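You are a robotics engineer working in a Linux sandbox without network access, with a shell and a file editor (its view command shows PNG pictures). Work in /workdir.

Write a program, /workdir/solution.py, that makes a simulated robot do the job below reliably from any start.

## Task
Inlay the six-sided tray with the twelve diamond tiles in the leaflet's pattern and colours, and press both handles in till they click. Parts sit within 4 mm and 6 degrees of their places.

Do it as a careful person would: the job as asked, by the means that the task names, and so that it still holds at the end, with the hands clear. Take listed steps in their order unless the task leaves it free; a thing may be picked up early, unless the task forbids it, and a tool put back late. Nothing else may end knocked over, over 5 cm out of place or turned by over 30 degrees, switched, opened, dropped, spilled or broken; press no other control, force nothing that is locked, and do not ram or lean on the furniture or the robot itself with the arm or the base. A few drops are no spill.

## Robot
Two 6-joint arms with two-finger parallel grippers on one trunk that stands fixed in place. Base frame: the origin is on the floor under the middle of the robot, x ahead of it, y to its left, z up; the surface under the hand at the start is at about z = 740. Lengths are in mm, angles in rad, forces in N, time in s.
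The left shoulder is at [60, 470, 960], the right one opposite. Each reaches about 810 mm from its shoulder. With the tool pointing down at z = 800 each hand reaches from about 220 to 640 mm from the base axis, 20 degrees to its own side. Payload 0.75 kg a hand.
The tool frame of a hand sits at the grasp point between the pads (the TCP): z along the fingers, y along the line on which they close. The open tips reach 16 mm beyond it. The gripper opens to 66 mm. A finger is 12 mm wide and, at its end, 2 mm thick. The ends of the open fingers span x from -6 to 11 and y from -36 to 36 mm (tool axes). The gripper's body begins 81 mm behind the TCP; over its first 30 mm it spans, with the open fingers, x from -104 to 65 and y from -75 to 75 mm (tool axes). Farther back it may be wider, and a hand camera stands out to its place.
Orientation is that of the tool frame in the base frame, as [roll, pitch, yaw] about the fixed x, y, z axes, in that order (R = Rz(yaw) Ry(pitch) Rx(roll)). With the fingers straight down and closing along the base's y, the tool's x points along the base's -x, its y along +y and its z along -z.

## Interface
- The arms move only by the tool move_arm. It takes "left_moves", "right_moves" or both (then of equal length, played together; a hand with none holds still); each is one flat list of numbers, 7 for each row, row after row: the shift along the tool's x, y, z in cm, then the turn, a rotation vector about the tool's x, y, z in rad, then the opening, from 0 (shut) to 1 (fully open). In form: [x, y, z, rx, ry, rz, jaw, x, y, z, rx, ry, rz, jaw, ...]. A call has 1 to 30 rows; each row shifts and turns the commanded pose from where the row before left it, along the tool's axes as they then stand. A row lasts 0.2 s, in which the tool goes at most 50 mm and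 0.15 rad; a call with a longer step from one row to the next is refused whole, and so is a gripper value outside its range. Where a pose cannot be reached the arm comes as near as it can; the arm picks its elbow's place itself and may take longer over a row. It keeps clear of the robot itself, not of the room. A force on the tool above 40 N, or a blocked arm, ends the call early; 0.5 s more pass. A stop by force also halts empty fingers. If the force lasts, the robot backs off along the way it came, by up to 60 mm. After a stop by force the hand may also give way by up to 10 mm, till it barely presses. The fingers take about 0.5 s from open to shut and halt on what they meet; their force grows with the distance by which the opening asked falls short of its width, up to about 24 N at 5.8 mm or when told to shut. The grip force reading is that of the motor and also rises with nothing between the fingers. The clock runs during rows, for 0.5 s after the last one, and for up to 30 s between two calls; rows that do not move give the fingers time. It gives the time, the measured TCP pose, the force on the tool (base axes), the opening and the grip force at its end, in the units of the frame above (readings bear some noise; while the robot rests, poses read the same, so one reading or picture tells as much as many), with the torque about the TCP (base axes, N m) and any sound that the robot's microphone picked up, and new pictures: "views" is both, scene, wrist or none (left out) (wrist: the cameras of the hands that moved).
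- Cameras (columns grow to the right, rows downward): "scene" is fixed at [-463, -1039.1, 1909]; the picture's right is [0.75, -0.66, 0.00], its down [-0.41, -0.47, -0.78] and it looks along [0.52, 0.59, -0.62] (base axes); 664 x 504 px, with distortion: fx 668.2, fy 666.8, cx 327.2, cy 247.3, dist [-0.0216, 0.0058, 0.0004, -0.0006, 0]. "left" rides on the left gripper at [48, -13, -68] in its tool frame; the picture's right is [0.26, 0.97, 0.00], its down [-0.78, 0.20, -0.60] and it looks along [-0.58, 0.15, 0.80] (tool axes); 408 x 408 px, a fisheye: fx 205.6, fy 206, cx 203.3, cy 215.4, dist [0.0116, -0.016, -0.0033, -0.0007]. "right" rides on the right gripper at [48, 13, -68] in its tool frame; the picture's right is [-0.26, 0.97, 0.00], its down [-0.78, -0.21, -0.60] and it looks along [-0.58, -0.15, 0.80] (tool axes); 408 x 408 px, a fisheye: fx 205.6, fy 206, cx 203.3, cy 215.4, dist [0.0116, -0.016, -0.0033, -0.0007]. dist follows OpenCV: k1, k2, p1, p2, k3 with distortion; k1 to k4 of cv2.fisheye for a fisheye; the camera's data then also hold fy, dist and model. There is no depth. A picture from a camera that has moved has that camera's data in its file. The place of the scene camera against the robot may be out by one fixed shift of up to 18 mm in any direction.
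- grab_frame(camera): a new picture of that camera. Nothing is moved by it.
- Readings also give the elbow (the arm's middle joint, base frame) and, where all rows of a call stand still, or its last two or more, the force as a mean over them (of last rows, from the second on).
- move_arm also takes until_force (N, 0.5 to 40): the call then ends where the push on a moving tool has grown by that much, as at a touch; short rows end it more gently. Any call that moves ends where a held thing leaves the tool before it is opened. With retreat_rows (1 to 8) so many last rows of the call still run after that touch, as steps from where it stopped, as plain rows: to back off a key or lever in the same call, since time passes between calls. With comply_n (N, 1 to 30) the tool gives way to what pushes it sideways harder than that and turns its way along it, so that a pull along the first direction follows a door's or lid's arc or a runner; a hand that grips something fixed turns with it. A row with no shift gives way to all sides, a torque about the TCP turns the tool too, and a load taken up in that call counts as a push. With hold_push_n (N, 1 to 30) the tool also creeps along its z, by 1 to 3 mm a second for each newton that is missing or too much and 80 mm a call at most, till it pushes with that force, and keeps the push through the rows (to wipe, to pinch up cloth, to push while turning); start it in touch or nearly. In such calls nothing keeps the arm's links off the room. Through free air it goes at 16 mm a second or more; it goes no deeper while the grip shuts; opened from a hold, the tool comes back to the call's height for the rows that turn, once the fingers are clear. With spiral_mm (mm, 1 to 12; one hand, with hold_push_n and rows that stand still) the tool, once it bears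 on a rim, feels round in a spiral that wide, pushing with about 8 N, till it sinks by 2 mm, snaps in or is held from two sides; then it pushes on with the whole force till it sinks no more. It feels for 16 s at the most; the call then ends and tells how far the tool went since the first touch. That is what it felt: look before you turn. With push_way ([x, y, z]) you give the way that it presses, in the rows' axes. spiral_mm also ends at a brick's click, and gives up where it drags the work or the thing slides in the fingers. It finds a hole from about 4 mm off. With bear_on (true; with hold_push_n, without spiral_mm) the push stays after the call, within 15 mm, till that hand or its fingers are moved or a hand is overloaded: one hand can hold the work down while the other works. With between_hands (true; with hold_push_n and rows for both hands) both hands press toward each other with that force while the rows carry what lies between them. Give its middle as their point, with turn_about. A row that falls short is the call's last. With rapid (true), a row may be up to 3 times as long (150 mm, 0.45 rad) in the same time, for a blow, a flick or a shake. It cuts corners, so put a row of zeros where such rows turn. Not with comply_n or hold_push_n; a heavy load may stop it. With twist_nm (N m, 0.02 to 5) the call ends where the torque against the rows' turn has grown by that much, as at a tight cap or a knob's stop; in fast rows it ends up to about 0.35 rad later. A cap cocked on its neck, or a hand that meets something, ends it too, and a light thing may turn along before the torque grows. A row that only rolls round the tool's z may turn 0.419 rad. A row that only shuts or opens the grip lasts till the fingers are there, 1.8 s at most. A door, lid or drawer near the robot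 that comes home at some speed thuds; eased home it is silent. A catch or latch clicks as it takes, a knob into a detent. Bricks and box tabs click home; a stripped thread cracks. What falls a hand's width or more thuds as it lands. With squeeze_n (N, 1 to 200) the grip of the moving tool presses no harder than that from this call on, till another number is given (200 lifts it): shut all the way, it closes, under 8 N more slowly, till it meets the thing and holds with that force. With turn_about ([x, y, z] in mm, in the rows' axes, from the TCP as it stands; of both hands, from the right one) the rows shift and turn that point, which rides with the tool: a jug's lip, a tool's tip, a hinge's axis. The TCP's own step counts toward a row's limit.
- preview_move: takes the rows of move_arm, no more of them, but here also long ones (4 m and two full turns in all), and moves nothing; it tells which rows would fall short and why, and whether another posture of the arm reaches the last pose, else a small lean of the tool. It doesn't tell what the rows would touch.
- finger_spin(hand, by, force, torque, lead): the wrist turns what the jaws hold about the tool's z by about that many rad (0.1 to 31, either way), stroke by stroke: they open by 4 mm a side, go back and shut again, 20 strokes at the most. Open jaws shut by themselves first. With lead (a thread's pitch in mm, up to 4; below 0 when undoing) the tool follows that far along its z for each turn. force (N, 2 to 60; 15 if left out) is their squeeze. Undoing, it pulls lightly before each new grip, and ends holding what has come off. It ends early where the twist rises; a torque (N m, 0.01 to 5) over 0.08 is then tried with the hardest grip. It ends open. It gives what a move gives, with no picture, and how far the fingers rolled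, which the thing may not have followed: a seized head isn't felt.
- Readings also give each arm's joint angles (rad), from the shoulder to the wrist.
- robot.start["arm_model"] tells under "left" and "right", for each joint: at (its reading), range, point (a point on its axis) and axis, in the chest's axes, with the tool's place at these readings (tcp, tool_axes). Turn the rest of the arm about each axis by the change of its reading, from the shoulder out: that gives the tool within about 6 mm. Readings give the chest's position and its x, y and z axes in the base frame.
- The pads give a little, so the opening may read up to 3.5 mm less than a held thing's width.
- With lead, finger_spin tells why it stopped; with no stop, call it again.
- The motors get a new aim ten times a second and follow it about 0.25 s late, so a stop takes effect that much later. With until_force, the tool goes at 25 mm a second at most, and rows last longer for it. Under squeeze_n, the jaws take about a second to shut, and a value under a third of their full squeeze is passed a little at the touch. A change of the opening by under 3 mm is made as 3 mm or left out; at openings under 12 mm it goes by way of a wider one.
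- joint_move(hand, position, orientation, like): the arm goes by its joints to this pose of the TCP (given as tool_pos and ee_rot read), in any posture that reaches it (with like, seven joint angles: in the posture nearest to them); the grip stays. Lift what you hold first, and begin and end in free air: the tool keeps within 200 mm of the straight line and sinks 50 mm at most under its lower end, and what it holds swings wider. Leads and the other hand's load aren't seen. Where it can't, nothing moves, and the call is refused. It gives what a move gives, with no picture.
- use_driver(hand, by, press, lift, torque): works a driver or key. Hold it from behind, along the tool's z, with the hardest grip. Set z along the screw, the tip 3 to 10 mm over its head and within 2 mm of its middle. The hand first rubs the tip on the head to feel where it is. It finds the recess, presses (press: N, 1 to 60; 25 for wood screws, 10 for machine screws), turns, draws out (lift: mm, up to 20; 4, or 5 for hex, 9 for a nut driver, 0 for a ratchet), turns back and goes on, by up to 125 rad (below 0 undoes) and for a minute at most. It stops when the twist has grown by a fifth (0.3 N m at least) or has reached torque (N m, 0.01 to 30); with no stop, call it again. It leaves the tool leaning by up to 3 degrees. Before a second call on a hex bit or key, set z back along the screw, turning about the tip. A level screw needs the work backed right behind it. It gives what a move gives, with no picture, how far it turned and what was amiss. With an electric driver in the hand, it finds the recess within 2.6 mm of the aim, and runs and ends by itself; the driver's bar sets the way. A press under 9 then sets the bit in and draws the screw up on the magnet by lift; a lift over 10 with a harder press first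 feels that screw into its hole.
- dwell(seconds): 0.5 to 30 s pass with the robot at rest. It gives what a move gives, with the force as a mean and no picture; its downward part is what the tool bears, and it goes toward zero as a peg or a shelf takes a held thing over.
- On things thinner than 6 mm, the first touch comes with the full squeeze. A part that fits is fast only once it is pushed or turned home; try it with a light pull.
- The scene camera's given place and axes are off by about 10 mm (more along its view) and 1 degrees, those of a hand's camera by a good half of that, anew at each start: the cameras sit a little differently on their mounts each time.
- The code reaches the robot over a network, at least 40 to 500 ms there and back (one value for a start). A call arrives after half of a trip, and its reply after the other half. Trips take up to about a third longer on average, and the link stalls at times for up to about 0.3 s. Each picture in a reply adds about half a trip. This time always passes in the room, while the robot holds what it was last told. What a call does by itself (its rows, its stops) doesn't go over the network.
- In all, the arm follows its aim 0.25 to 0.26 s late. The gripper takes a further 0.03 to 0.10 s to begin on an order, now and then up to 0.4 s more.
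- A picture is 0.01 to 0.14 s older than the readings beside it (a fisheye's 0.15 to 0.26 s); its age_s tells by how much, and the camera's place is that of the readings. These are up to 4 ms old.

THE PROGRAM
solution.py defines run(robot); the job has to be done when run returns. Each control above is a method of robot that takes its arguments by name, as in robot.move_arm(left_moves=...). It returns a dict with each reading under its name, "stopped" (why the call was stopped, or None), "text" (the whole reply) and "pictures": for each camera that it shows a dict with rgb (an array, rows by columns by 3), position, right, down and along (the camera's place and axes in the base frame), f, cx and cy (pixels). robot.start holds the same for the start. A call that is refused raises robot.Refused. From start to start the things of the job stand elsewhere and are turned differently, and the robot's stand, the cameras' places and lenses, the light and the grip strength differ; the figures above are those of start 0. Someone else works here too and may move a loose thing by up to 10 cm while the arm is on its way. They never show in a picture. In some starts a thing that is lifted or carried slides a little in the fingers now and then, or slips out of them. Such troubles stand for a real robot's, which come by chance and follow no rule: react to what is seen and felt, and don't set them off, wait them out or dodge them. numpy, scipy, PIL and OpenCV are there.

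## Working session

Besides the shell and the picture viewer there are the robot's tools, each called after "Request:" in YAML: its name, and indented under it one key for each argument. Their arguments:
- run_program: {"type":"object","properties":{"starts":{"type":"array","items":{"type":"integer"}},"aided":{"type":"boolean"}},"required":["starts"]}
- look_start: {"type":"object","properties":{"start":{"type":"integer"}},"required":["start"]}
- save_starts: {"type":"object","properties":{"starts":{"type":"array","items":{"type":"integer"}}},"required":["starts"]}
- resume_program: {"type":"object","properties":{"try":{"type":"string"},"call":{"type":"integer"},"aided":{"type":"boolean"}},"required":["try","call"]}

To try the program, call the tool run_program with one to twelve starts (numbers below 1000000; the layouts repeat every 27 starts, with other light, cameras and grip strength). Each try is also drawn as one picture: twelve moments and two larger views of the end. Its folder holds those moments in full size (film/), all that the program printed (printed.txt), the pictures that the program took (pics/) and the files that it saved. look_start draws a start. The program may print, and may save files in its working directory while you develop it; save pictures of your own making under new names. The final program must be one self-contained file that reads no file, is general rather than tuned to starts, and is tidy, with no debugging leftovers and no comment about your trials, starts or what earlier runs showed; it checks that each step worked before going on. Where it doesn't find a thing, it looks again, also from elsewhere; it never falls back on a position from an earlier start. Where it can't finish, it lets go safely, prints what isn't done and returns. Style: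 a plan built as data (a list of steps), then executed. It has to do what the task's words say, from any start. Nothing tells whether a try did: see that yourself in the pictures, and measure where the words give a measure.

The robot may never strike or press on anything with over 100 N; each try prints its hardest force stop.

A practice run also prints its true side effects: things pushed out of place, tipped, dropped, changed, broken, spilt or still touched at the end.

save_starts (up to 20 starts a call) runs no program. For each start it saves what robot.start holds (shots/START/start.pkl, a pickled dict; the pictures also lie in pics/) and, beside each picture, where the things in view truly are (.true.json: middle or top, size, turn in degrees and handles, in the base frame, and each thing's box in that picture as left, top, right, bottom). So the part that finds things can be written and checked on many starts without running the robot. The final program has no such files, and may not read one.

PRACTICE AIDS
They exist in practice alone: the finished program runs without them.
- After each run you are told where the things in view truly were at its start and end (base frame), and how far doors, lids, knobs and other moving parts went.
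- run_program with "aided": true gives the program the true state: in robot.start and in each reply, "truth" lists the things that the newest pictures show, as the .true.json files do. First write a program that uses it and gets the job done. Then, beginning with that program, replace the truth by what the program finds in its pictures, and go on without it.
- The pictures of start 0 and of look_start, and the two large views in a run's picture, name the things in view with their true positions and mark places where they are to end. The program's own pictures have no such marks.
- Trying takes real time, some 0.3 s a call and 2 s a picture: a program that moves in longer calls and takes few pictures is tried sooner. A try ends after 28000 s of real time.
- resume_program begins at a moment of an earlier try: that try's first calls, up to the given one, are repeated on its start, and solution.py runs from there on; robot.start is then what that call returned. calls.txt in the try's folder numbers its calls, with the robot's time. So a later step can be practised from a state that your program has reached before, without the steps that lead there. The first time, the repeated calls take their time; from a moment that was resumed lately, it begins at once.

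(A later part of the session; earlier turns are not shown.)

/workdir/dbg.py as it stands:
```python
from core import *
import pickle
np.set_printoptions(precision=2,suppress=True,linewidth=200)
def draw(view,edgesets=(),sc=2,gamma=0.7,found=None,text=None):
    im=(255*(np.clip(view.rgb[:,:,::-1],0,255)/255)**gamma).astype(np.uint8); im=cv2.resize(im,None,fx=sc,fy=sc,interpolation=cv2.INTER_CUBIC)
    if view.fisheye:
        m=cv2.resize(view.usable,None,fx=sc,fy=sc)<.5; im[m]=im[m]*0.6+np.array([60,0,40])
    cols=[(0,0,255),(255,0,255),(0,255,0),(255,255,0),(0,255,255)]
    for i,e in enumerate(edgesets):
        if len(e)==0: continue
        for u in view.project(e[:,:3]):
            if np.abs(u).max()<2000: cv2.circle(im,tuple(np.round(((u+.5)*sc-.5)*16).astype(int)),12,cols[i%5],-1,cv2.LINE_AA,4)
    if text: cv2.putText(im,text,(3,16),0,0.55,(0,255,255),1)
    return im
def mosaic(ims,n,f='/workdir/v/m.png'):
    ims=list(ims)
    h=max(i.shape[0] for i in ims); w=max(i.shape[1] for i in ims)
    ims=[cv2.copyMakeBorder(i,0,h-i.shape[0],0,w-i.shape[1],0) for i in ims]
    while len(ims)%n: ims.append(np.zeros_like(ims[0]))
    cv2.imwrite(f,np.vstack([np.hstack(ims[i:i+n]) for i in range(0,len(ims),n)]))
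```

```bash
cd /workdir; ls; wc -l src/*.py dev.py; ls runs | tail -8; ls runs/025_start21 | head -30; wc runs/025_start21/log.txt
```

```text
__pycache__
an1.py
an2.py
an3.py
an4.py
an5.py
an6.py
an7.py
an8.py
build.sh
collect.py
core.py
core_old.py
data.py
dbg.py
dev.py
exp_handle.py
fake.py
lib.py
mont.py
pics
plot.py
runs
rv.py
shots
show.py
solution.py
src
start0
t1.py
t10.py
t11.py
t12.py
t13.py
t14.py
t15.py
t16.py
t2.py
t3.py
t4.py
t5.py
t6.py
t7.py
t8.py
t9.py
tr.py
tr2.py
v
vw.py
z.py
zoom.py
   115 src/a_geom.py
    55 src/b_kin.py
   312 src/c_shapes.py
   230 src/d_vision.py
   262 src/e_arm.py
   251 src/f_find.py
   295 src/g_bench.py
   133 src/h_plan.py
   416 src/i_job.py
   130 dev.py
  2199 total
020_start9
021_start20
022_start20
022_start9
023_start9
024_start20
024_start9
025_start21
calls.txt
cp_draw_board.pkl
film
film.png
log.txt
pics
printed.txt
rec.npy
solution.py
views.pkl
 1181 13833 88099 runs/025_start21/log.txt
```

```bash
cd /workdir; cat src/i_job.py
```

```text
# ---------------------------------------------------------------- the work

NEAR_ENOUGH, BEST_PLACE = 505.0, 492.0          # for the tray's middle, if the hands are to reach all of it


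class Job(Bench):
    """The skills of the job. Each step first sees whether it is needed, so it can be done over."""

    first_place = None

    def at_home(self, home):
        return next((thing for thing in self.things if thing.home == home), None)

    # ---- taking up and putting down

    def pick(self, carry):
        """Takes up a thing; tells False if it lay otherwise than the carry was planned for."""
        thing, arm, grip, planned = carry.thing, carry.arm, carry.grip, carry.thing.T
        arm.jaw = JAW_OPEN
        self.travel(arm, backed(planned @ grip.T, 65))
        if not self.refind(thing, self.look(arm)):
            thing.shun(grip)
            self.find_again(thing)
            return False
        if np.greater(apart(thing.T, planned), (8, 7)).any():
            return False
        arm.jaw = grip.opening
        arm.go(backed(thing.T @ grip.T, 22), 20)
        seen = thing.T
        if not self.refind(thing, self.look(arm)) or np.greater(apart(thing.T, seen), (6, 7)).any():
            thing.T = seen
            return self.give_up(carry)
        arm.go(backed(thing.T @ grip.T, 8), 10)
        T, relief = thing.T @ grip.T, self.relief(thing)
        miss = arm.go(raised(T, max(0, 0.5 - relief.clearance(T[None], hand_parts(grip.opening))[0])), 6, free=False)
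        if miss[2] < -4.5:
            return self.give_up(carry)
        if isinstance(thing, Handle) and relief.clearance(T[None], hand_parts(grip.opening))[0] < 2:
            arm.set_jaw(grip.width + 4)
            arm.go(raised(T, -2.5), 3, free=False)
        width = arm.set_jaw(0)
        if not grip.width - 5 < width < grip.width + 3:
            arm.set_jaw(max(grip.opening, width + 6))
            return self.give_up(carry)
        arm.load, arm.grip, thing.home = thing, inv(thing.T) @ arm.tool(), None
        arm.go(raised(arm.tool(), 45), 12, via=[raised(arm.tool(), 12)])
        return True

    def give_up(self, carry):
        carry.thing.shun(carry.grip)
        self.back_off(carry.arm)
        return False

    def back_off(self, arm, distance=45):
        arm.go(backed(arm.tool(), distance), 15)

    def let_go(self, arm):
        arm.load.T = arm.tool() @ inv(arm.grip)
        arm.load = None
        arm.set_jaw(arm.reading("width") + 9)

    def put_down(self, arm, goal=None, margin=0.0):
        """Lays the held thing on the bare board, if possible so that it can go on to the goal from there."""
        thing, width = arm.load, arm.reading("width")
        holds = [(0.0, arm, Grip(arm.grip, width, width + 9, 0.0))]
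        carry = Ways(self, thing, goal).relay(holds) or Ways(self, thing).relay(holds)
        if carry is None:
            raise Trouble(f"there is no room to put the {thing} down")
        T = raised(carry.goal @ arm.grip, margin)
        self.travel(arm, raised(T, 35))
        arm.go(raised(T, 8), 12)
        arm.go(T, 6, free=False)
        self.let_go(arm)
        self.back_off(arm)
        if abs(carry.goal[2, 2] - thing.LYING[2, 2]) > 0.05:
            self.find_again(thing)

    def shift(self, carry, goal=None):
        """Moves a thing to a better spot on the board; tells whether it could be taken up."""
        if not self.pick(carry):
            return False
        self.look(carry.arm)
        self.put_down(carry.arm, goal)
        return True

    def clear_away(self, things):
        """Moves one of the things to a free spot; tells whether any can be moved."""
        carry = cheapest(Ways(self, thing).relay() for thing in things)
        if carry:
            self.shift(carry)
        return carry is not None

    def fetch(self, stuff, goal):
        """Gets a loose thing into a hand that can bring it to the goal, by way of the board if need be."""
        for _ in range(12):
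            things = [thing for thing in self.things if thing.stuff == stuff and thing.home is None]
            strays = [thing for thing in self.things if thing.in_tray and thing.home is None]
            ways = [Ways(self, thing, goal) for thing in [thing for thing in things if thing in strays] or things]
            if strays and strays[0] not in things and self.clear_away(strays):
                continue
            carry = cheapest(way.direct() for way in ways)
            relay = None if carry else cheapest(way.relay() for way in ways)
            if carry and self.pick(carry):
                return carry
            if relay:
                self.shift(relay, goal)
            elif not carry and not self.clear_away([other for other in self.things if other.home is None and any(
                    0 < np.linalg.norm(other.place - thing.place) < 110 for thing in things)]):
                raise Trouble(f"no {stuff} part can be brought to its place")
        raise Trouble(f"no {stuff} part could be taken up")

    def recover(self):
        """Empties the hands after a setback and takes stock afresh."""
        self.empty_hands()
        if self.scheme:
            self.review_inlay()
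            self.survey()

    def empty_hands(self):
        for arm in self.arms:
            if arm.load and arm.reading("width") < 3:
                arm.load = None
            if not arm.load and arm.jaw == 0:
                arm.set_jaw(arm.reading("width") + 9)
            if arm.tool()[2, 3] < 860:
                arm.sync(backed(arm.tool(), 45))
            if arm.load:
                self.put_down(arm, margin=4.0)

    def stand_clear(self):
        self.empty_hands()
        for arm in self.arms:
            arm.jaw = JAW_OPEN
            self.park(arm)

    # ---- the board

    def haul(self, arm, way, distance):
        """Moves the hand along a straight way with as much force as that takes, within a limit."""
        start, force, trim, gone = arm.tool(), 0.0, np.zeros(3), 0.0
        for _ in range(10 + int(distance / 6)):
            miss = arm.go(shifted(start, min(gone + 12, distance) * way + trim), 4, free=False, push=force * way)[:3]
            moved = arm.tool()[:3, 3] - start[:3, 3]
            gone, force = moved @ way, np.clip(force + 0.55 * (miss @ way - 2), 0, 28)
            trim -= 0.7 * (moved - gone * way)
            if gone > distance - 4:
                break
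        arm.go(arm.tool(), free=False)
        self.rig.state[:2] += gone * way[:2]
        self.rig.unsettle_tray(8, 2)

    def draw_board(self):
        """Draws the board nearer by the tray's rim if the tray's far side is out of reach."""
        self.first_place = self.rig.tray[:3, 3] if self.first_place is None else self.first_place
        if self.rig.tray[0, 3] < NEAR_ENOUGH:
            return
        for _ in range(8):
            if not self.clear_away([thing for thing in self.things if thing.in_tray or not self.on_board(thing)]):
                break
        wall = (RIM_IN + RIM_OUT) / 2
        arm, T = easiest(self.arms, [
            self.rig.tray @ grip_pose(tool_axes(s * heading * DEG, lean * DEG), rot_z(s * 150 * DEG) @ [wall, s * 30, RIM_TOP], -UP, 7.5)
            for s in (1, -1) for heading in (60, -120) for lean in range(-20, 21, 5)])
        local, arm.jaw = inv(self.rig.tray) @ T, 34
        self.travel(arm, raised(T, 45))
        self.look(arm)
        T = self.rig.tray @ local
        arm.go(T, 8, free=False, via=[raised(T, 15)])
        if abs(arm.set_jaw(0) - (RIM_OUT - RIM_IN)) > 4.5:
            raise Trouble("the tray's rim was missed")
        self.haul(arm, np.array([-1.0, 0, 0]), self.rig.tray[0, 3] - BEST_PLACE)
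        arm.set_jaw(34)
        self.back_off(arm)
        arm.jaw = JAW_OPEN
        self.find_tray(arm)
        self.survey()
        if self.rig.tray[0, 3] > NEAR_ENOUGH:
            raise Trouble("the board has not come near enough")

    def return_board(self):
        """Pushes the board back by its near edge."""
        if self.first_place is None or self.first_place[0] - self.rig.tray[0, 3] < 30:
            return
        arm, T = easiest(self.arms, [self.board @ grip_pose(tool_axes(0, 20 * DEG), np.array([-BOARD_HALF[0] - 14, 0, 0]), -UP, 9)])
        arm.jaw = 0
        self.travel(arm, raised(T, 45))
        arm.go(T, 8, free=False, via=[raised(T, 15)])
        self.haul(arm, np.array([1.0, 0, 0]), self.first_place[0] - self.rig.tray[0, 3])
        self.rig.state[0] -= 9
        arm.go(shifted(arm.tool(), (-12, 0, 45)), 15, via=[shifted(arm.tool(), (-12, 0, 5))])
        arm.jaw = JAW_OPEN
        self.find_tray(arm)
        if self.first_place[0] - self.rig.tray[0, 3] > 30:
            raise Trouble("the board has not gone back far enough")

    # ---- the tiles

    def lay_tile(self, slot):
        """Lowers a tile into its slot where it has most room, and pushes it outward against its neighbours."""
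        if self.at_home(slot):
            return
        rig = self.rig
        carry = self.fetch(self.scheme[lie_of(slot)], raised(rig.tray @ slot_pose(slot), 8))
        arm, tile, turned = carry.arm, carry.thing, inv(rig.tray) @ carry.goal
        entry = easiest_entry(slot, [thing.kept for thing in self.lying() if isinstance(thing, Tile) and thing.in_tray])

        def hand_at(local, height):
            return raised(rig.tray @ twin_near(local, turned), height) @ arm.grip

        def lowest():
            return -apply(arm.grip, np.vstack(both_fingers(FINGER_END, TILE_WIDTH)))[:, 2].min()
        self.travel(arm, hand_at(entry, 45))
        self.sight_tray(arm)
        arm.go(hand_at(entry, 24), 10)
        for attempt in range(10):
            aim = shifted(entry, 0.3 * (attempt // 2) * rot_z(2.4 * attempt)[0])
            self.sight_tray(arm)
            arm.go(hand_at(aim, 16), 6)
            arm.go(hand_at(aim, lowest() - 1), 4, free=False)
            self.sight_tray(arm)
            sunk = TILE_THICK - (tile.kept[2, 3] - TILE_LEVEL)
            log('SINK', round(sunk, 1), 'of', round(TILE_THICK - lowest(), 1), offset(tile.kept, twin_near(entry, turned))[:2].round(1), (offset(tile.kept, twin_near(entry, turned))[3:] / DEG).round(1))
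            if sunk > max(2.0, 0.5 * (TILE_THICK - lowest())):
                break
            arm.go(hand_at(entry, 22), 8, free=False)
        else:
            raise Trouble("the tile does not go into its slot")
        arm.go(hand_at(slot_pose(slot, 2.8), lowest()), 3, free=False)
        self.let_go(arm)
        tile.T, tile.home = rig.tray @ twin_near(slot_pose(slot, 1.0), turned), slot
        self.back_off(arm, 45)
        arm.set_jaw(JAW_OPEN)
        view = self.sight_tray(arm)
        for other in self.things:
            if isinstance(other, Tile) and other.home is not None and np.linalg.norm(other.place - tile.place) < 70:
                self.refind(other, view)
        if not (self.refind(tile, view) and is_inlaid(tile)):
            raise Trouble("the tile does not lie well in its slot")

    def sight_tray(self, arm):
        view = self.look(arm)
        if not view.has_tray:
            raise Trouble("the tray cannot be made out")
        return view

    def review_inlay(self):
        """Looks over the laid tiles; one that no view shows in its slot counts as loose again."""
        doubtful = [thing for thing in self.things if isinstance(thing, Tile) and thing.home is not None]
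        for arm, heading in itertools.product(self.arms, (-45, 0)):
            if doubtful:
                view = self.look_at(arm, apply(self.rig.tray, [-15, 15 * arm.side, RIM_TOP]), 165, heading=heading * arm.side * DEG)
                doubtful = [tile for tile in doubtful if not (view.has_tray and self.refind(tile, view) and is_inlaid(tile))]
        for tile in doubtful:
            tile.home = None

    def check_inlay(self):
        """Looks over the whole pattern and makes good what is amiss."""
        self.review_inlay()
        if not all(self.at_home(slot) for slot in SLOTS):
            self.survey()
            for slot in SLOTS:
                self.lay_tile(slot)

    # ---- the handles

    def fit_handle(self, hand):
        """Stands a handle in the lug on this hand's side and presses it in till it clicks."""
        if self.at_home(hand):
            return
        side = SIDE[hand]
        handle = next((thing for thing in self.things if isinstance(thing, Handle) and thing.T[2, 2] > 0.9
                       and apart(thing.T, self.rig.tray @ lug_pose(side))[0] < 20), None)
        if handle is None:
            carry = self.fetch("brass", raised(self.rig.tray @ lug_pose(side), 10))
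            self.start_peg(carry, side)
            handle = carry.thing
        for _ in range(4):
            pegs = self.pegs_of(handle, side)
            if pegs[:, 2].max() < -4:
                self.press_home(side)
                handle.T, handle.home = self.rig.tray @ lug_pose(side), hand
                return
            free = pegs[:, 2].argmax()
            self.sweep_peg(side, PEG_TIPS[free, 0], pegs[free, 1])
        raise Trouble("the handle's second peg does not drop into its hole")

    def start_peg(self, carry, side):
        """Strokes the held handle's visible peg over its hole till it sinks in, and leaves the handle standing."""
        arm, rig = carry.arm, self.rig
        seat, end = twin_near(lug_pose(side), inv(rig.tray) @ carry.goal), np.sign(carry.grip.T[0, 0])
        tip, hole = PEG_TIPS[int(end > 0)], apply(seat, [end * HOLE_X, 0, -COLLAR_DEPTH])
        outward = unit((hole - apply(inv(rig.tray), shoulder(arm.hand))) * [1, 1, 0])

        def aim(along, across, height):
            at = hole + along * outward + across * np.cross(UP, outward) + height * UP
            T = rig.tray @ pose(at, seat[:3, :3] @ rot_y(end * 4 * DEG)) @ pose(-tip) @ arm.grip
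            if self.relief().clearance(T[None], hand_parts(20))[0] < height - 1:
                raise Trouble("the handle has turned too far in the fingers")
            return T
        self.travel(arm, raised(carry.goal @ carry.grip.T, 35))
        for height in (22, 12):
            self.sight_tray(arm)
            arm.go(aim(-2, 0, height), 10)
        self.sight_tray(arm)
        for across in (0, 0, 0, 0.8, -0.8, 0, 1.5, -1.5, 0, 0.8, -0.8, 0):
            arm.go(aim(-2.5, across, 7), 10)
            arm.go(aim(-2.5, across, 3), 5)
            arm.go(aim(2, across, -6), 1.5, free=False, via=[aim(-2.5, across, -4)])
            view = self.sight_tray(arm)
            eye, at = apply(inv(rig.tray), [view.T[:3, 3], apply(arm.load.T, tip)]) - hole
            to_surface = (eye - at) * at[2] / (at[2] - eye[2])
            log('STROKE', across, view.n, at.round(1), (at + to_surface).round(1))
            if at[2] < -2.8 and np.linalg.norm(at[:2]) < 4:
                arm.go(aim(0, 0, -8), 2, free=False)
                self.let_go(arm)
                arm.go(raised(arm.tool() @ pose((0, 0, -40)), 45), 10, via=[arm.tool() @ pose((0, 0, -25))])
                return
            arm.grip = inv(shifted(arm.load.T, rig.tray[:3, :3] @ to_surface)) @ arm.tool()
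            arm.go(raised(arm.tool(), 6), 5, free=False)
        raise Trouble("the handle's peg does not find its hole")

    def pegs_of(self, handle, side):
        """Looks from two sides at a handle on its lug: where its pegs' tips are against their holes."""
        arm, place = self.arms[side < 0], apply(self.rig.tray @ lug_pose(side), -12 * UP)
        views = [self.look_at(arm, place, 135, heading=-side * 80 * DEG, leans=(38, 30, 20)),
                 self.look_at(arm, place, 135, heading=-side * 20 * DEG)]
        seat = self.rig.tray @ lug_pose(side)
        starts = [seat] + [seat @ pose(tip, rot_z(yaw * DEG) @ rot_y(np.sign(tip[0]) * 7 * DEG)) @ pose(-tip)
                           for tip in PEG_TIPS for yaw in (-8, -3, 3, 8)]
        fit = max((handle.fit(views, T, spread(2, 4), solids=self.hiding(handle, place)) for T in starts), key=lambda f: f.merit)
        if not (handle.trusts(fit) and all(view.has_tray for view in views)):
            raise Trouble("the handle does not stand on its lug")
        handle.T = fit.T
        return apply(inv(seat) @ fit.T, PEG_TIPS) - PEG_TIPS * [1, 1, 0] + COLLAR_DEPTH * UP

    def sweep_peg(self, side, x, astray):
        """Shoves the free leg of a standing handle sideways over its hole, into which it drops by its weight."""
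        tray = self.rig.tray
        arm, T = easiest([self.arms[side < 0]], [
            tray @ grip_pose(rot_x(-side * tilt * DEG) @ tool_axes(0, lean * DEG), np.array([x, side * HOLE_Y, LUG_TOP + 5]), -UP, 0)
            for lean in range(0, 31, 5) for tilt in (0, 6)])
        over_leg, across = shifted(T, astray * tray[:3, 1]), math.copysign(1, astray) * tray[:3, 1]
        arm.jaw = 36
        self.travel(arm, raised(over_leg, 55))
        self.look(arm)
        arm.go(shifted(over_leg, 2 * across), 10, via=[raised(over_leg, 20)])
        arm.set_jaw(2 * COLLAR_RADIUS + 4)
        arm.go(shifted(T, 4 * across), 1.2, free=False, via=[shifted(T, -5.5 * across)])
        arm.set_jaw(36)
        arm.go(raised(T, 55), 15)

    def press_home(self, side):
        """Bears ever harder on the middle of a handle's bar with the shut fingers till a click is heard."""
        top = pose(BAR_RADIUS * UP)
        arm, T = easiest([self.arms[side < 0]], [
            self.rig.tray @ lug_pose(side) @ top @ grip_pose(rot_y(-lean * DEG) @ tool_axes(-side * math.pi / 2, 0), np.zeros(3), -UP, 0)
            for lean in range(0, 31, 5)])
        arm.jaw = JAW_OPEN
        self.travel(arm, raised(T, 50))
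        self.look(arm)
        arm.set_jaw(0)
        arm.go(raised(T, 6), 6, via=[raised(T, 20)])
        clicks = self.rig.clicks
        for force in (0, 7, 13, 18, 21, 24, 27, 29, 31, 33, 35):
            miss = arm.go(T, 2, free=False, push=-force * UP)
            if self.rig.clicks > clicks or np.linalg.norm(miss[:3]) > 6 or arm.reading("wrist_force")[2] > 36:
                break
        arm.go(raised(T, 50), 12, free=False, via=[raised(T, 5)])
        if self.rig.clicks == clicks:
            raise Trouble("the handle has not clicked")


def is_inlaid(tile):
    """Whether a tile lies flat in its slot, with something to spare of what the task allows."""
    miss = offset(twin_near(tile.kept, slot_pose(tile.home)), slot_pose(tile.home))
    return np.linalg.norm(miss[:2]) < 3.6 and abs(miss[2]) < 2.8 and np.linalg.norm(miss[3:]) < 5 * DEG


# ---------------------------------------------------------------- the plan

Step = namedtuple("Step", "name skill arguments vital")
PLAN = [Step("find the tray and read the leaflet", "get_ready", (), True),
        Step("find the tiles and the handles", "survey", (), False),
        Step("bring the tray within reach", "draw_board", (), False),
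        *[Step(f"lay the tile at {slot} degrees", "lay_tile", (slot,), False) for slot in SLOTS],
        Step("see that all the tiles lie in their places", "check_inlay", (), False),
        *[Step(f"press the {hand} handle in", "fit_handle", (hand,), False) for hand in HANDS],
        Step("see that the tiles still lie in their places", "check_inlay", (), False),
        Step("put the board back", "return_board", (), False),
        Step("take the hands clear", "stand_clear", (), False)]
ATTEMPTS = 5


def carry_out(job, step):
    """Tries a step till it has worked, taking stock after each setback; tells whether it did."""
    for attempt in range(ATTEMPTS):
        try:
            if attempt:
                job.recover()
            getattr(job, step.skill)(*step.arguments)
            return True
        except Trouble as trouble:
            print(f"{step.name}: {trouble}")
    return False


def run(robot):
    job, undone = Job(robot), []
    for number, step in enumerate(PLAN):
        if not carry_out(job, step):
            undone += PLAN[number:] if step.vital else [step]
            if step.vital:
                break
    print("Not done: " + "; ".join(step.name for step in undone) if undone else "Done.")
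```

```bash
cd /workdir; cat src/g_bench.py; cat dev.py
```

```text
# ---------------------------------------------------------------- the work place

LEAST_ROOM = 0.08                   # joint room that a planned pose has to leave


def backed(T, distance):
    """The hand drawn back as nearly upward as the plane of its fingers allows."""
    return shifted(T, distance * unit(UP - T[2, 1] * T[:3, 1]))


class Bench:
    """What is known of the board and the things on it, and the means to look at them."""

    def __init__(self, robot):
        self.rig = Rig(robot)
        self.arms, self.things = self.rig.arms, []
        self.leaflet = self.scheme = None

    @property
    def board(self):
        return self.rig.tray @ pose((-TRAY_ON_BOARD, 0, 0))

    def lying(self, *without):
        """The things that no hand holds."""
        return [thing for thing in self.things if thing not in without + tuple(arm.load for arm in self.arms)]

    def relief(self, *without):
        faces = [face for thing in self.lying(*without) for face in thing.faces()]
        faces += fixture_faces(self.board, self.rig.tray)
        return Relief(faces + ([] if self.leaflet is None else leaflet_faces(self.leaflet)))

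    def solids_near(self, place, reach, *without):
        return [solid for thing in self.lying(*without) if np.linalg.norm(thing.place - place) < reach
                for solid in thing.solids()]

    def hiding(self, thing, place):
        """The solids that may hide a part of a thing at this place."""
        by_tray = np.linalg.norm(place - self.rig.tray[:3, 3]) < 220
        return self.solids_near(place, 130, thing) + [placed(solid, self.rig.tray) for solid in TRAY_SOLIDS if by_tray]

    def on_board(self, thing):
        """Whether a thing lies wholly on the board."""
        return (np.abs(apply(inv(self.board) @ thing.T, thing.POINTS)[:, :2]) < np.array(BOARD_HALF) + 10).all()

    def burdens(self, thing):
        """The things that lie on this one."""
        points = apply(thing.T, thing.POINTS)
        return [other for other in self.lying(thing) if np.linalg.norm(other.place - thing.place) < 110
                and other.place[2] > thing.place[2] + 2
                and (Relief(other.faces()).height(points) > thing.place[2] + 6).sum() > 3]

    def arm_near(self, place):
        return min(self.arms, key=lambda arm: np.linalg.norm(place - shoulder(arm.hand)))

    # ---- getting about

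    def park_pose(self, arm):
        return pose((340, 470 * arm.side, 980), tool_axes(0, 0))

    def park(self, arm):
        if apart(arm.tool(), self.park_pose(arm))[0] > 60:
            self.travel(arm, self.park_pose(arm))

    def travel(self, arm, goal):
        """Takes a hand to a pose in free air by the lowest way that is clear; the other hand gives room."""
        other, = [a for a in self.arms if a is not arm]
        if not arm.synced:
            arm.sync(raised(arm.tool(), 40))
        if np.linalg.norm(goal[:2, 3] - other.tool()[:2, 3]) < 420 and apart(goal, self.park_pose(arm))[0] > 1:
            self.park(other)
        relief, parts, start = self.relief(), hand_parts(max(arm.jaw, arm.reading("width"))), arm.tool()
        if arm.load:
            parts.append((apply(inv(arm.grip), arm.load.POINTS), 10, np.max(arm.load.RADII)))
        parts, solve = [(points, 10, below) for points, _, below in parts], arm.solver()
        for level in (0, 830, 860, 900, 950, 1000):
            first, last = (raised(T, max(0, level - T[2, 3])) for T in (start, goal))
            if min(joint_room(solve(first)), joint_room(solve(last))) < -0.01:
                continue
            way = np.array([arm.tool(q) for q in arm.path_between(solve(first), solve(last), 15)])
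            if relief.clearance(way, parts).min() > 8:
                break
        else:
            first, last = self.park_pose(arm), raised(goal, 30)
            arm.go(raised(start, 30), 20)
        for T in [T for T, end in ((first, start), (last, goal)) if apart(T, end)[0] > 1] + [goal]:
            arm.go(T, 40)

    def viewpoint(self, arm, point, distance, aside=0.0, heading=None, leans=(0, 10, 20, 30, 38)):
        """A pose from which the hand's camera sees a point from about this far, clear of the fingers."""
        solve, relief = arm.solver(), self.relief()
        radial = math.atan2(*(point - shoulder(arm.hand))[1::-1])
        for farther, lean in itertools.product((1, 1.25, 1.6, 2), leans):
            R = tool_axes(radial if heading is None else heading, lean * DEG)
            T = pose(point - R @ (arm.mount[:3, 3] + farther * distance * unit([-0.2, aside, 1])), R)
            if joint_room(solve(T)) > LEAST_ROOM and relief.clearance(T[None], hand_parts(JAW_OPEN))[0] > 20:
                return T
        raise Trouble("there is no place to look from")

    # ---- looking

    def look(self, arm):
        """A picture, from which the grip on a held thing and the arm's errors are brought up to date."""
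        view = arm.look()
        if arm.load:
            self.check_grip(view)
            self.mask(view)
        view.has_tray = self.calibrate(view)
        self.mask(view)
        return view

    def look_at(self, arm, point, distance, **manner):
        arm.jaw = JAW_OPEN
        self.travel(arm, self.viewpoint(arm, point, distance, **manner))
        return self.look(arm)

    def mask(self, view):
        arm = view.arm
        if arm.load:
            arm.load.T = arm.tool() @ inv(arm.grip)
            for part in arm.load.parts():
                view.cover(part)

    def calibrate(self, view, starts=None):
        """Learns from the tray, if the view shows enough of it, where the hand is against it."""
        tray = self.rig.tray
        solids = self.solids_near(tray[:3, 3], 200)
        if np.linalg.norm(view.T[:3, 3] - tray[:3, 3]) > 450:
            return False
        if len(shown_edges(view, moved_edges(TRAY_EDGES, tray), solids)) < 60:
            return False
        view.fit = fit = fit_tray(self.rig, view, solids, starts)
        if fit.share < 0.55 or fit.met < 50:
            return False
        self.rig.learn_from(view, fit)
        return True

    def check_grip(self, view):
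        """Measures how the held thing lies in the fingers."""
        arm = view.arm
        thing, tool = arm.load, arm.tool()
        if arm.reading("width") < min(grip.width for grip in thing.GRIPS) - 5:
            raise Trouble(f"the {thing} has slipped out of the fingers")
        expected, info = tool @ inv(arm.grip), spread((4, 1, 3), (6, 6, 3), tool)
        solids = self.hiding(thing, expected[:3, 3])
        fit = thing.fit([view], expected, info, (8, 5, 3, 2, 2), solids)
        for wide in (0.5, 1, 1.6):
            if thing.trusts(fit) and fit.share > 0.78:
                break
            guess, _ = search(lambda poses: thing.match([view], tool @ poses), [inv(arm.grip)],
                              wide * np.array(thing.SLIP), 400, 12)
            fit = max(fit, thing.fit([view], tool @ guess, spread((3, 1.5, 3), 5, tool), solids=solids),
                      key=lambda f: f.merit + 100 * thing.match([view], f.T[None])[0])
        if not thing.trusts(fit):
            raise Trouble(f"the {thing} cannot be made out in the fingers")
        arm.grip = inv(fit.T) @ tool

    def find_tray(self, arm):
        """Looks at the tray from close by, wherever it may have got to."""
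        for distance, heading in ((230, -60), (260, -35), (300, -15)):
            self.travel(arm, self.viewpoint(arm, apply(self.rig.tray, [0, 40 * arm.side, 15]), distance,
                                            heading=heading * arm.side * DEG))
            view = arm.look()
            T, _ = spot_tray(view, self.rig.tray[:3, 3], (120, 120))
            if self.calibrate(view, [T, self.rig.tray]) and view.fit.share > 0.65:
                return view
        raise Trouble("the tray was not found")

    def get_ready(self):
        """Measures the cameras and the arms, finds the tray and reads the leaflet."""
        rig, spots = self.rig, []
        for arm in sorted(self.arms, key=lambda arm: -abs(arm.tool()[1, 3])):
            arm.sync(self.park_pose(arm))
        outlook = {arm: pose((430, 150 * arm.side, 1000), tool_axes(-30 * arm.side * DEG, 10 * DEG)) for arm in self.arms}
        for arm in self.arms:
            views = [arm.look()]
            for T in (shifted(outlook[arm], (-20, 130 * arm.side, 0)), outlook[arm]):
                self.travel(arm, T)
                views.append(arm.look())
            if fit_mount(arm, views).share < 0.6:
                raise Trouble(f"the {arm.hand} hand's fingers cannot be made out")
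            arm.tint = board_tint(views)
            spots.append(spot_tray(views[-1], TRAY_GUESS, (220, 270)))
        T, _ = max(spots, key=lambda spot: spot[1])
        rig.state[:3] = [T[0, 3], T[1, 3], wrap(yaw_of(T), math.pi)]
        rig.unsettle_tray(20, 3)
        views = []
        for arm in self.arms[::-1]:
            self.find_tray(arm)
            self.travel(arm, outlook[arm])
            views.append(self.look(arm))
        self.leaflet, self.scheme, rating = read_leaflet(views, self.board)
        if rating < 0.15:
            raise Trouble("the leaflet could not be read")

    # ---- finding the loose things

    def locate(self, thing, views, place):
        """The best fit, in the first view, of a thing that lies somewhere near a place."""
        best, solids = None, self.hiding(thing, place)
        for T in thing.guesses(views, place, self.relief(thing)):
            fit = thing.fit(views[:1], T, spread(3, 4), solids=solids)
            best = fit if best is None or fit.merit > best.merit else best
            if thing.trusts(best) and best.share > 0.93:
                break
        return best

    def accept(self, thing, view, fit):
        """Gives a thing its fitted pose; one that lies flat on the board also tells how the hand stands."""
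        T = fit.T = twin_near(fit.T, thing.T)
        for lying in twins(thing.LYING):
            level = flat_pose(T[0, 3], T[1, 3], BOARD_TOP, yaw_of(T @ inv(lying))) @ lying
            if (apart(level, T)[1] < 5 and (self.relief(thing).height(apply(level, thing.POINTS), 2) == BOARD_TOP).all()
                    and self.rig.learn_level(view, fit, level)):
                break
        thing.T = fit.T

    def refind(self, thing, view):
        """Fits a thing near its known pose; tells whether it was there."""
        fit = thing.fit([view], thing.T, spread(4, 4), (9, 6, 4, 2.5, 2), self.hiding(thing, thing.place))
        if thing.trusts(fit):
            self.accept(thing, view, fit)
        return thing.trusts(fit)

    def places_of(self, thing, views, centre, half):
        """Where the views show a thing's stuff that belongs to no other known thing."""
        others = [other for other in self.lying(thing) if other.stuff == thing.stuff or isinstance(thing, Tile)]
        for view in views:
            view.arm.frame_mask(view)
            view.cover(hull_points(np.vstack(leaflet_faces(self.leaflet)), 7))
            for part in [part for other in others for part in other.parts()]:
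                view.cover(part, grow=2)
        places = seeds(views, thing.stuff, np.r_[centre[:2], BOARD_TOP + 10], half, *thing.SEEDS)
        for view in views:
            view.arm.frame_mask(view)
        return places

    def study(self, thing, place, earlier=()):
        """Looks closely from two sides at a place; tells whether the thing was found about there."""
        arm = self.arm_near(place)
        views = [self.look_at(arm, place, 175, aside=aside) for aside in (0.45, -0.45)][::-1]
        for seed in self.places_of(thing, views, place, (130, 130))[:3]:
            near = best_views(views, seed, 2)
            fit = self.locate(thing, near + best_views(earlier, seed, 2), seed)
            if fit and thing.trusts(fit):
                thing.T = fit.T
                self.accept(thing, near[0], fit) if near[0] is views[0] else None
                return True
        return False

    def find_again(self, thing):
        if not self.study(thing, thing.place):
            raise Trouble(f"a {thing} has gone from its place")

    def survey(self):
        """Finds every loose thing afresh, and looks from further places while one is missing."""
        self.things = [thing for thing in self.things if thing.home is not None]
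        wanted = [Tile(self.rig, colour, self.board) for colour in COLOURS for _ in range(4)]
        wanted += [Handle(self.rig, "brass", self.board) for _ in range(2)]
        for thing in self.things:
            wanted.remove(next(other for other in wanted if other.stuff == thing.stuff))
        views = []
        for outlooks in ([(-40, 290, 310), (150, 310, 290), (0, 60, 290)],
                         [(-110, 200, 210), (-110, 400, 210), (40, 420, 210), (190, 400, 210), (120, 220, 210), (0, 50, 200)]):
            for arm in self.arms:
                views += [self.look_at(arm, apply(self.board, [x, y * arm.side, 5]), distance, heading=0.0)
                          for x, y, distance in outlooks]
            for closely in (False, True):
                tried = []
                for thing in list(wanted):
                    if (closely or isinstance(thing, Tile)) and self.seek(thing, views, closely, tried):
                        self.things.append(thing)
                        wanted.remove(thing)
            if not wanted:
                return
        raise Trouble("not found: " + ", ".join(map(str, wanted)))

    def seek(self, thing, views, closely, tried):
        """Finds one more thing of a kind: a flat tile in the survey's views, others by a closer look."""
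        for place in self.places_of(thing, views, self.board[:3, 3], (270, 530)):
            if any(stuff == thing.stuff and np.linalg.norm(place - p) < 30 for stuff, p in tried):
                continue
            if closely and self.study(thing, place, views):
                return True
            near = best_views(views, place, 2)
            if not closely and near:
                T = next(thing.guesses(near, place, self.relief()))
                fit = thing.fit(near[:1], T, spread((4, 4, 2), (1, 1, 6)), solids=self.solids_near(place, 130))
                inside = np.abs(apply(inv(self.board), fit.T[:3, 3]))[:2] < np.array(BOARD_HALF) - 10
                if thing.trusts(fit) and fit.share > 0.88 and inside.all():
                    thing.T = flat_pose(*fit.T[:2, 3], T[2, 3], yaw_of(fit.T))
                    return True
            tried.append((thing.stuff, place))
        return False
"""dev harness: traces calls, saves views"""
import sys,os,pickle,time,traceback,functools,types
import core
from core import *
import dbg
LOG=None; ST=dict(n=0,views=[],job=None,truth={})
def log(*a):
    global LOG
    if LOG is None: LOG=open('log.txt','w')
    j=ST['job']; print(f"{j.rig.now['clock']:.0f}" if j else '',*a,file=LOG,flush=True)
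core.log=log
def fp(T): return f"({T[0,3]:.1f},{T[1,3]:.1f},{T[2,3]:.1f} y{yaw_of(T)/DEG:.1f} t{math.acos(min(1,abs(T[2,2])))/DEG:.1f})"
def fmt(x):
    if isinstance(x,Thing): return f"{x.stuff}{fp(x.T)}"
    if isinstance(x,Arm): return x.hand[0].upper()
    if isinstance(x,Carry):
        H=x.thing.T@x.grip.T; return f"<{x.cost:.2f} {fmt(x.thing)} {fmt(x.arm)} w{x.grip.width:.0f}/{x.grip.opening} c{x.grip.cost:.2f} tool-tilt{math.acos(-H[2,2])/DEG:.0f} ->{fp(x.goal)}>"
    if isinstance(x,Fit): return f"fit{fp(x.T)} {x.met}/{x.sought}"
    if isinstance(x,View): return f"view{getattr(x,'n','')}"
    if isinstance(x,np.ndarray): return fp(x) if x.shape==(4,4) else str(np.round(x,1).tolist()) if x.size<13 else 'arr'
    if isinstance(x,(list,tuple)): return '['+' '.join(fmt(y) for y in x[:6])+']'
    if isinstance(x,(float,np.floating)): return f'{x:.2f}'
    if isinstance(x,(Bench,Rig,Ways,Relief,dict)): return ''
    return str(x)
DEPTH=[0]
def trace(owner,name,enter=False,args=True):
    f=getattr(owner,name)
    @functools.wraps(f)
    def g(*a,**k):
        s=' '.join(fmt(x) for x in a) if args else ''
        if enter: log(' '*DEPTH[0]+'>',name,s)
        DEPTH[0]+=1; t=time.process_time()
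        try: r=f(*a,**k)
        except Exception as e:
            DEPTH[0]-=1; log(' '*DEPTH[0]+'!',name,repr(e)); raise
        DEPTH[0]-=1; t=time.process_time()-t
        if not enter or r is not None: log(' '*DEPTH[0]+'<',name,'' if enter else s,'=',fmt(r),f'[{t:.1f}s]' if t>1 else '')
        return r
    setattr(owner,name,g)
def install(verbose=True):
    look=Arm.look
    def look2(self):
        v=look(self); v.n=ST['n']; ST['n']+=1; v.truth=self.rig.now.get('truth'); v.drawn=[]; ST['views'].append(v); return v
    Arm.look=look2
    fe=core.fit_edges
    def fe2(views,edges,T,info,reaches,solids=(),judge=None,start=None):
        f=fe(views,edges,T,info,reaches,solids,judge,start); v=views[0]
        if hasattr(v,'drawn'):
            rows=edges(apply(inv(f.T),v.T[:3,3])) if callable(edges) else edges
            rows=shown_edges(v,moved_edges(rows,f.T),solids(f.T) if callable(solids) else solids)
            v.drawn.append((v.project(rows[:,:3]) if len(rows) else np.zeros((0,2)),f.met,f.sought,'tray' if edges is TRAY_EDGES else 'thing'))
        return f
    core.fit_edges=fe2
    init=Bench.__init__
    def init2(self,robot): init(self,robot); ST['job']=self
    Bench.__init__=init2
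    call=Rig.call
    def call2(self,name,**k):
        r=call(self,name,**k)
        if r.get('stopped'): log('STOP',r['stopped'])
        for l in r.get('text','').split('\n'):
            if any(w in l.lower() for w in('snap','click','thud','sound','heard','crack')): log('SOUND',l[:200])
        return r
    Rig.call=call2
    cg=Bench.check_grip
    def cg2(self,view):
        g=view.arm.grip; cg(self,view); d=offset(inv(view.arm.grip),inv(g)); log(' '*DEPTH[0]+' grip',fmt(view),'shift(tool)',d[:3].round(1),'turn',(d[3:]/DEG).round(1),[x[1:3] for x in view.drawn],'w',view.width)
    Bench.check_grip=cg2
    lf=Rig.learn_from
    def lf2(self,view,fit):
        d=offset(fit.T,self.tray); log(' '*DEPTH[0]+' tray',fmt(view),fit.met,fit.sought,d[:3].round(1),(d[3:]/DEG).round(2)); lf(self,view,fit)
    Rig.learn_from=lf2
    rf=Bench.refind
    def rf2(self,thing,view):
        T=thing.T; r=rf(self,thing,view); d=offset(thing.T,T); log(' '*DEPTH[0]+' refind',fmt(view),fmt(thing),r,view.drawn[-1][1:3],d[:3].round(1),(d[3:]/DEG).round(1)); return r
    Bench.refind=rf2
    go=Arm.go
    def go2(self,T,pace=30.0,free=True,via=(),push=(0,0,0)):
        m=go(self,T,pace,free,via,push)
        if pace<=10 or not free: log(' '*DEPTH[0]+' go',fmt(self),fp(T),'miss',m[:3].round(1),(m[3:]/DEG).round(1),'F',self.reading('wrist_force'),*(['push',np.round(push,0)] if np.any(push) else []))
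        F=np.r_[self.reading('wrist_force'),np.array(self.reading('moment'))*1000]; ST.setdefault('rec',[]).append(np.r_[self.q-inverse(self.hand,self.command)-self.lag[:6],jacobian(self.hand,self.q).T@F,np.linalg.norm(push)])
        return m
    Arm.go=go2
    for n in('get_ready','survey','study','find_tray','pick','put_down','lay_tile','fetch','start_peg','pegs_of','sweep_peg','press_home','recover','draw_board','return_board','review_inlay','fit_handle','clear_away'): trace(Job if n in Job.__dict__ else Bench,n,True,n!='fetch')
    for o,n in((Arm,'set_jaw'),): trace(o,n)
    for o,n in((core,'fit_mount'),(core,'read_leaflet'),(core,'spot_tray'),(Ways,'relay'),(Bench,'locate')): trace(o,n,args=False)
def finish():
    out=[]
    for v in ST['views']:
        out.append(dict(n=v.n,rgb=v.rgb.astype(np.uint8),T=v.T,focal=v.focal,centre=v.centre,dist=v.dist,usable=np.packbits(v.usable>0),hand=v.arm.hand,tint=v.arm.tint,mount=v.arm.mount,width=v.width,q=v.q,drawn=v.drawn,truth=v.truth))
    pickle.dump(out,open('views.pkl','wb'))
    j=ST['job']; np.save('rec.npy',np.array(ST.get('rec',[])))
    for t in j.things:
        if isinstance(t,Tile) and t.home is not None:
            d=offset(twin_near(t.kept,slot_pose(t.home)),slot_pose(t.home)); r=rot_z(-t.home*DEG)@d[:3]; log('FINAL',t.home,t.stuff,'out,side,z',r.round(1),(d[3:]/DEG).round(1))
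def truth(j,name='handle'):
    r=j.rig.robot.grab_frame(camera='scene'); T=r.get('truth') or []
    if isinstance(T,dict): T=T.get('things',[])
    log('TRUTH',[(x['name'][:9],x['centre'],x['yaw'],x['tilt']) for x in T if name in x['name'] or 'tray' in x['name']])
def wrapped(body):
    def run(robot):
        install()
        try: body(Counter(robot))
        except Exception: log(traceback.format_exc()); print(traceback.format_exc()[-600:])
        finally: finish()
    return run
class Counter:
    """counts robot calls so that a run can be resumed from a checkpoint"""
    def __init__(s,r,n=0): s.__dict__.update(r=r,n=n)
    def __getattr__(s,k):
        a=getattr(s.r,k)
        if k in('Refused','start') or not callable(a): return a
        def f(*x,**y):
            s.__dict__['n']+=1; return a(*x,**y)
        return f
def checkpoint(j,name):
    r=j.rig.robot; now=j.rig.now; j.rig.robot=None; j.rig.now=None
    pickle.dump((j,r.n),open(f'cp_{name}.pkl','wb')); j.rig.robot=r; j.rig.now=now; log('CHECKPOINT',name,'call',r.n)
def restore(robot,path):
    j,n=pickle.load(open('/workdir/runs/'+path,'rb')); robot.__dict__['n']=n; j.rig.robot=robot; j.rig.now=robot.start; ST['job']=j; return j

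def full(robot,only=None,job=None):
    j=job or Job(robot); und=[]
    for st in PLAN:
        if only and st.skill not in only: continue
        if st.skill in('draw_board','fit_handle') or st.arguments==(30,): checkpoint(j,st.skill+''.join(map(str,st.arguments)))
        if not carry_out(j,st):
            und.append(st.name)
            if st.vital or len(und)>1: break
    print('UNDONE' if und else 'DONE',und); log('UNDONE' if und else 'DONE',und)
```

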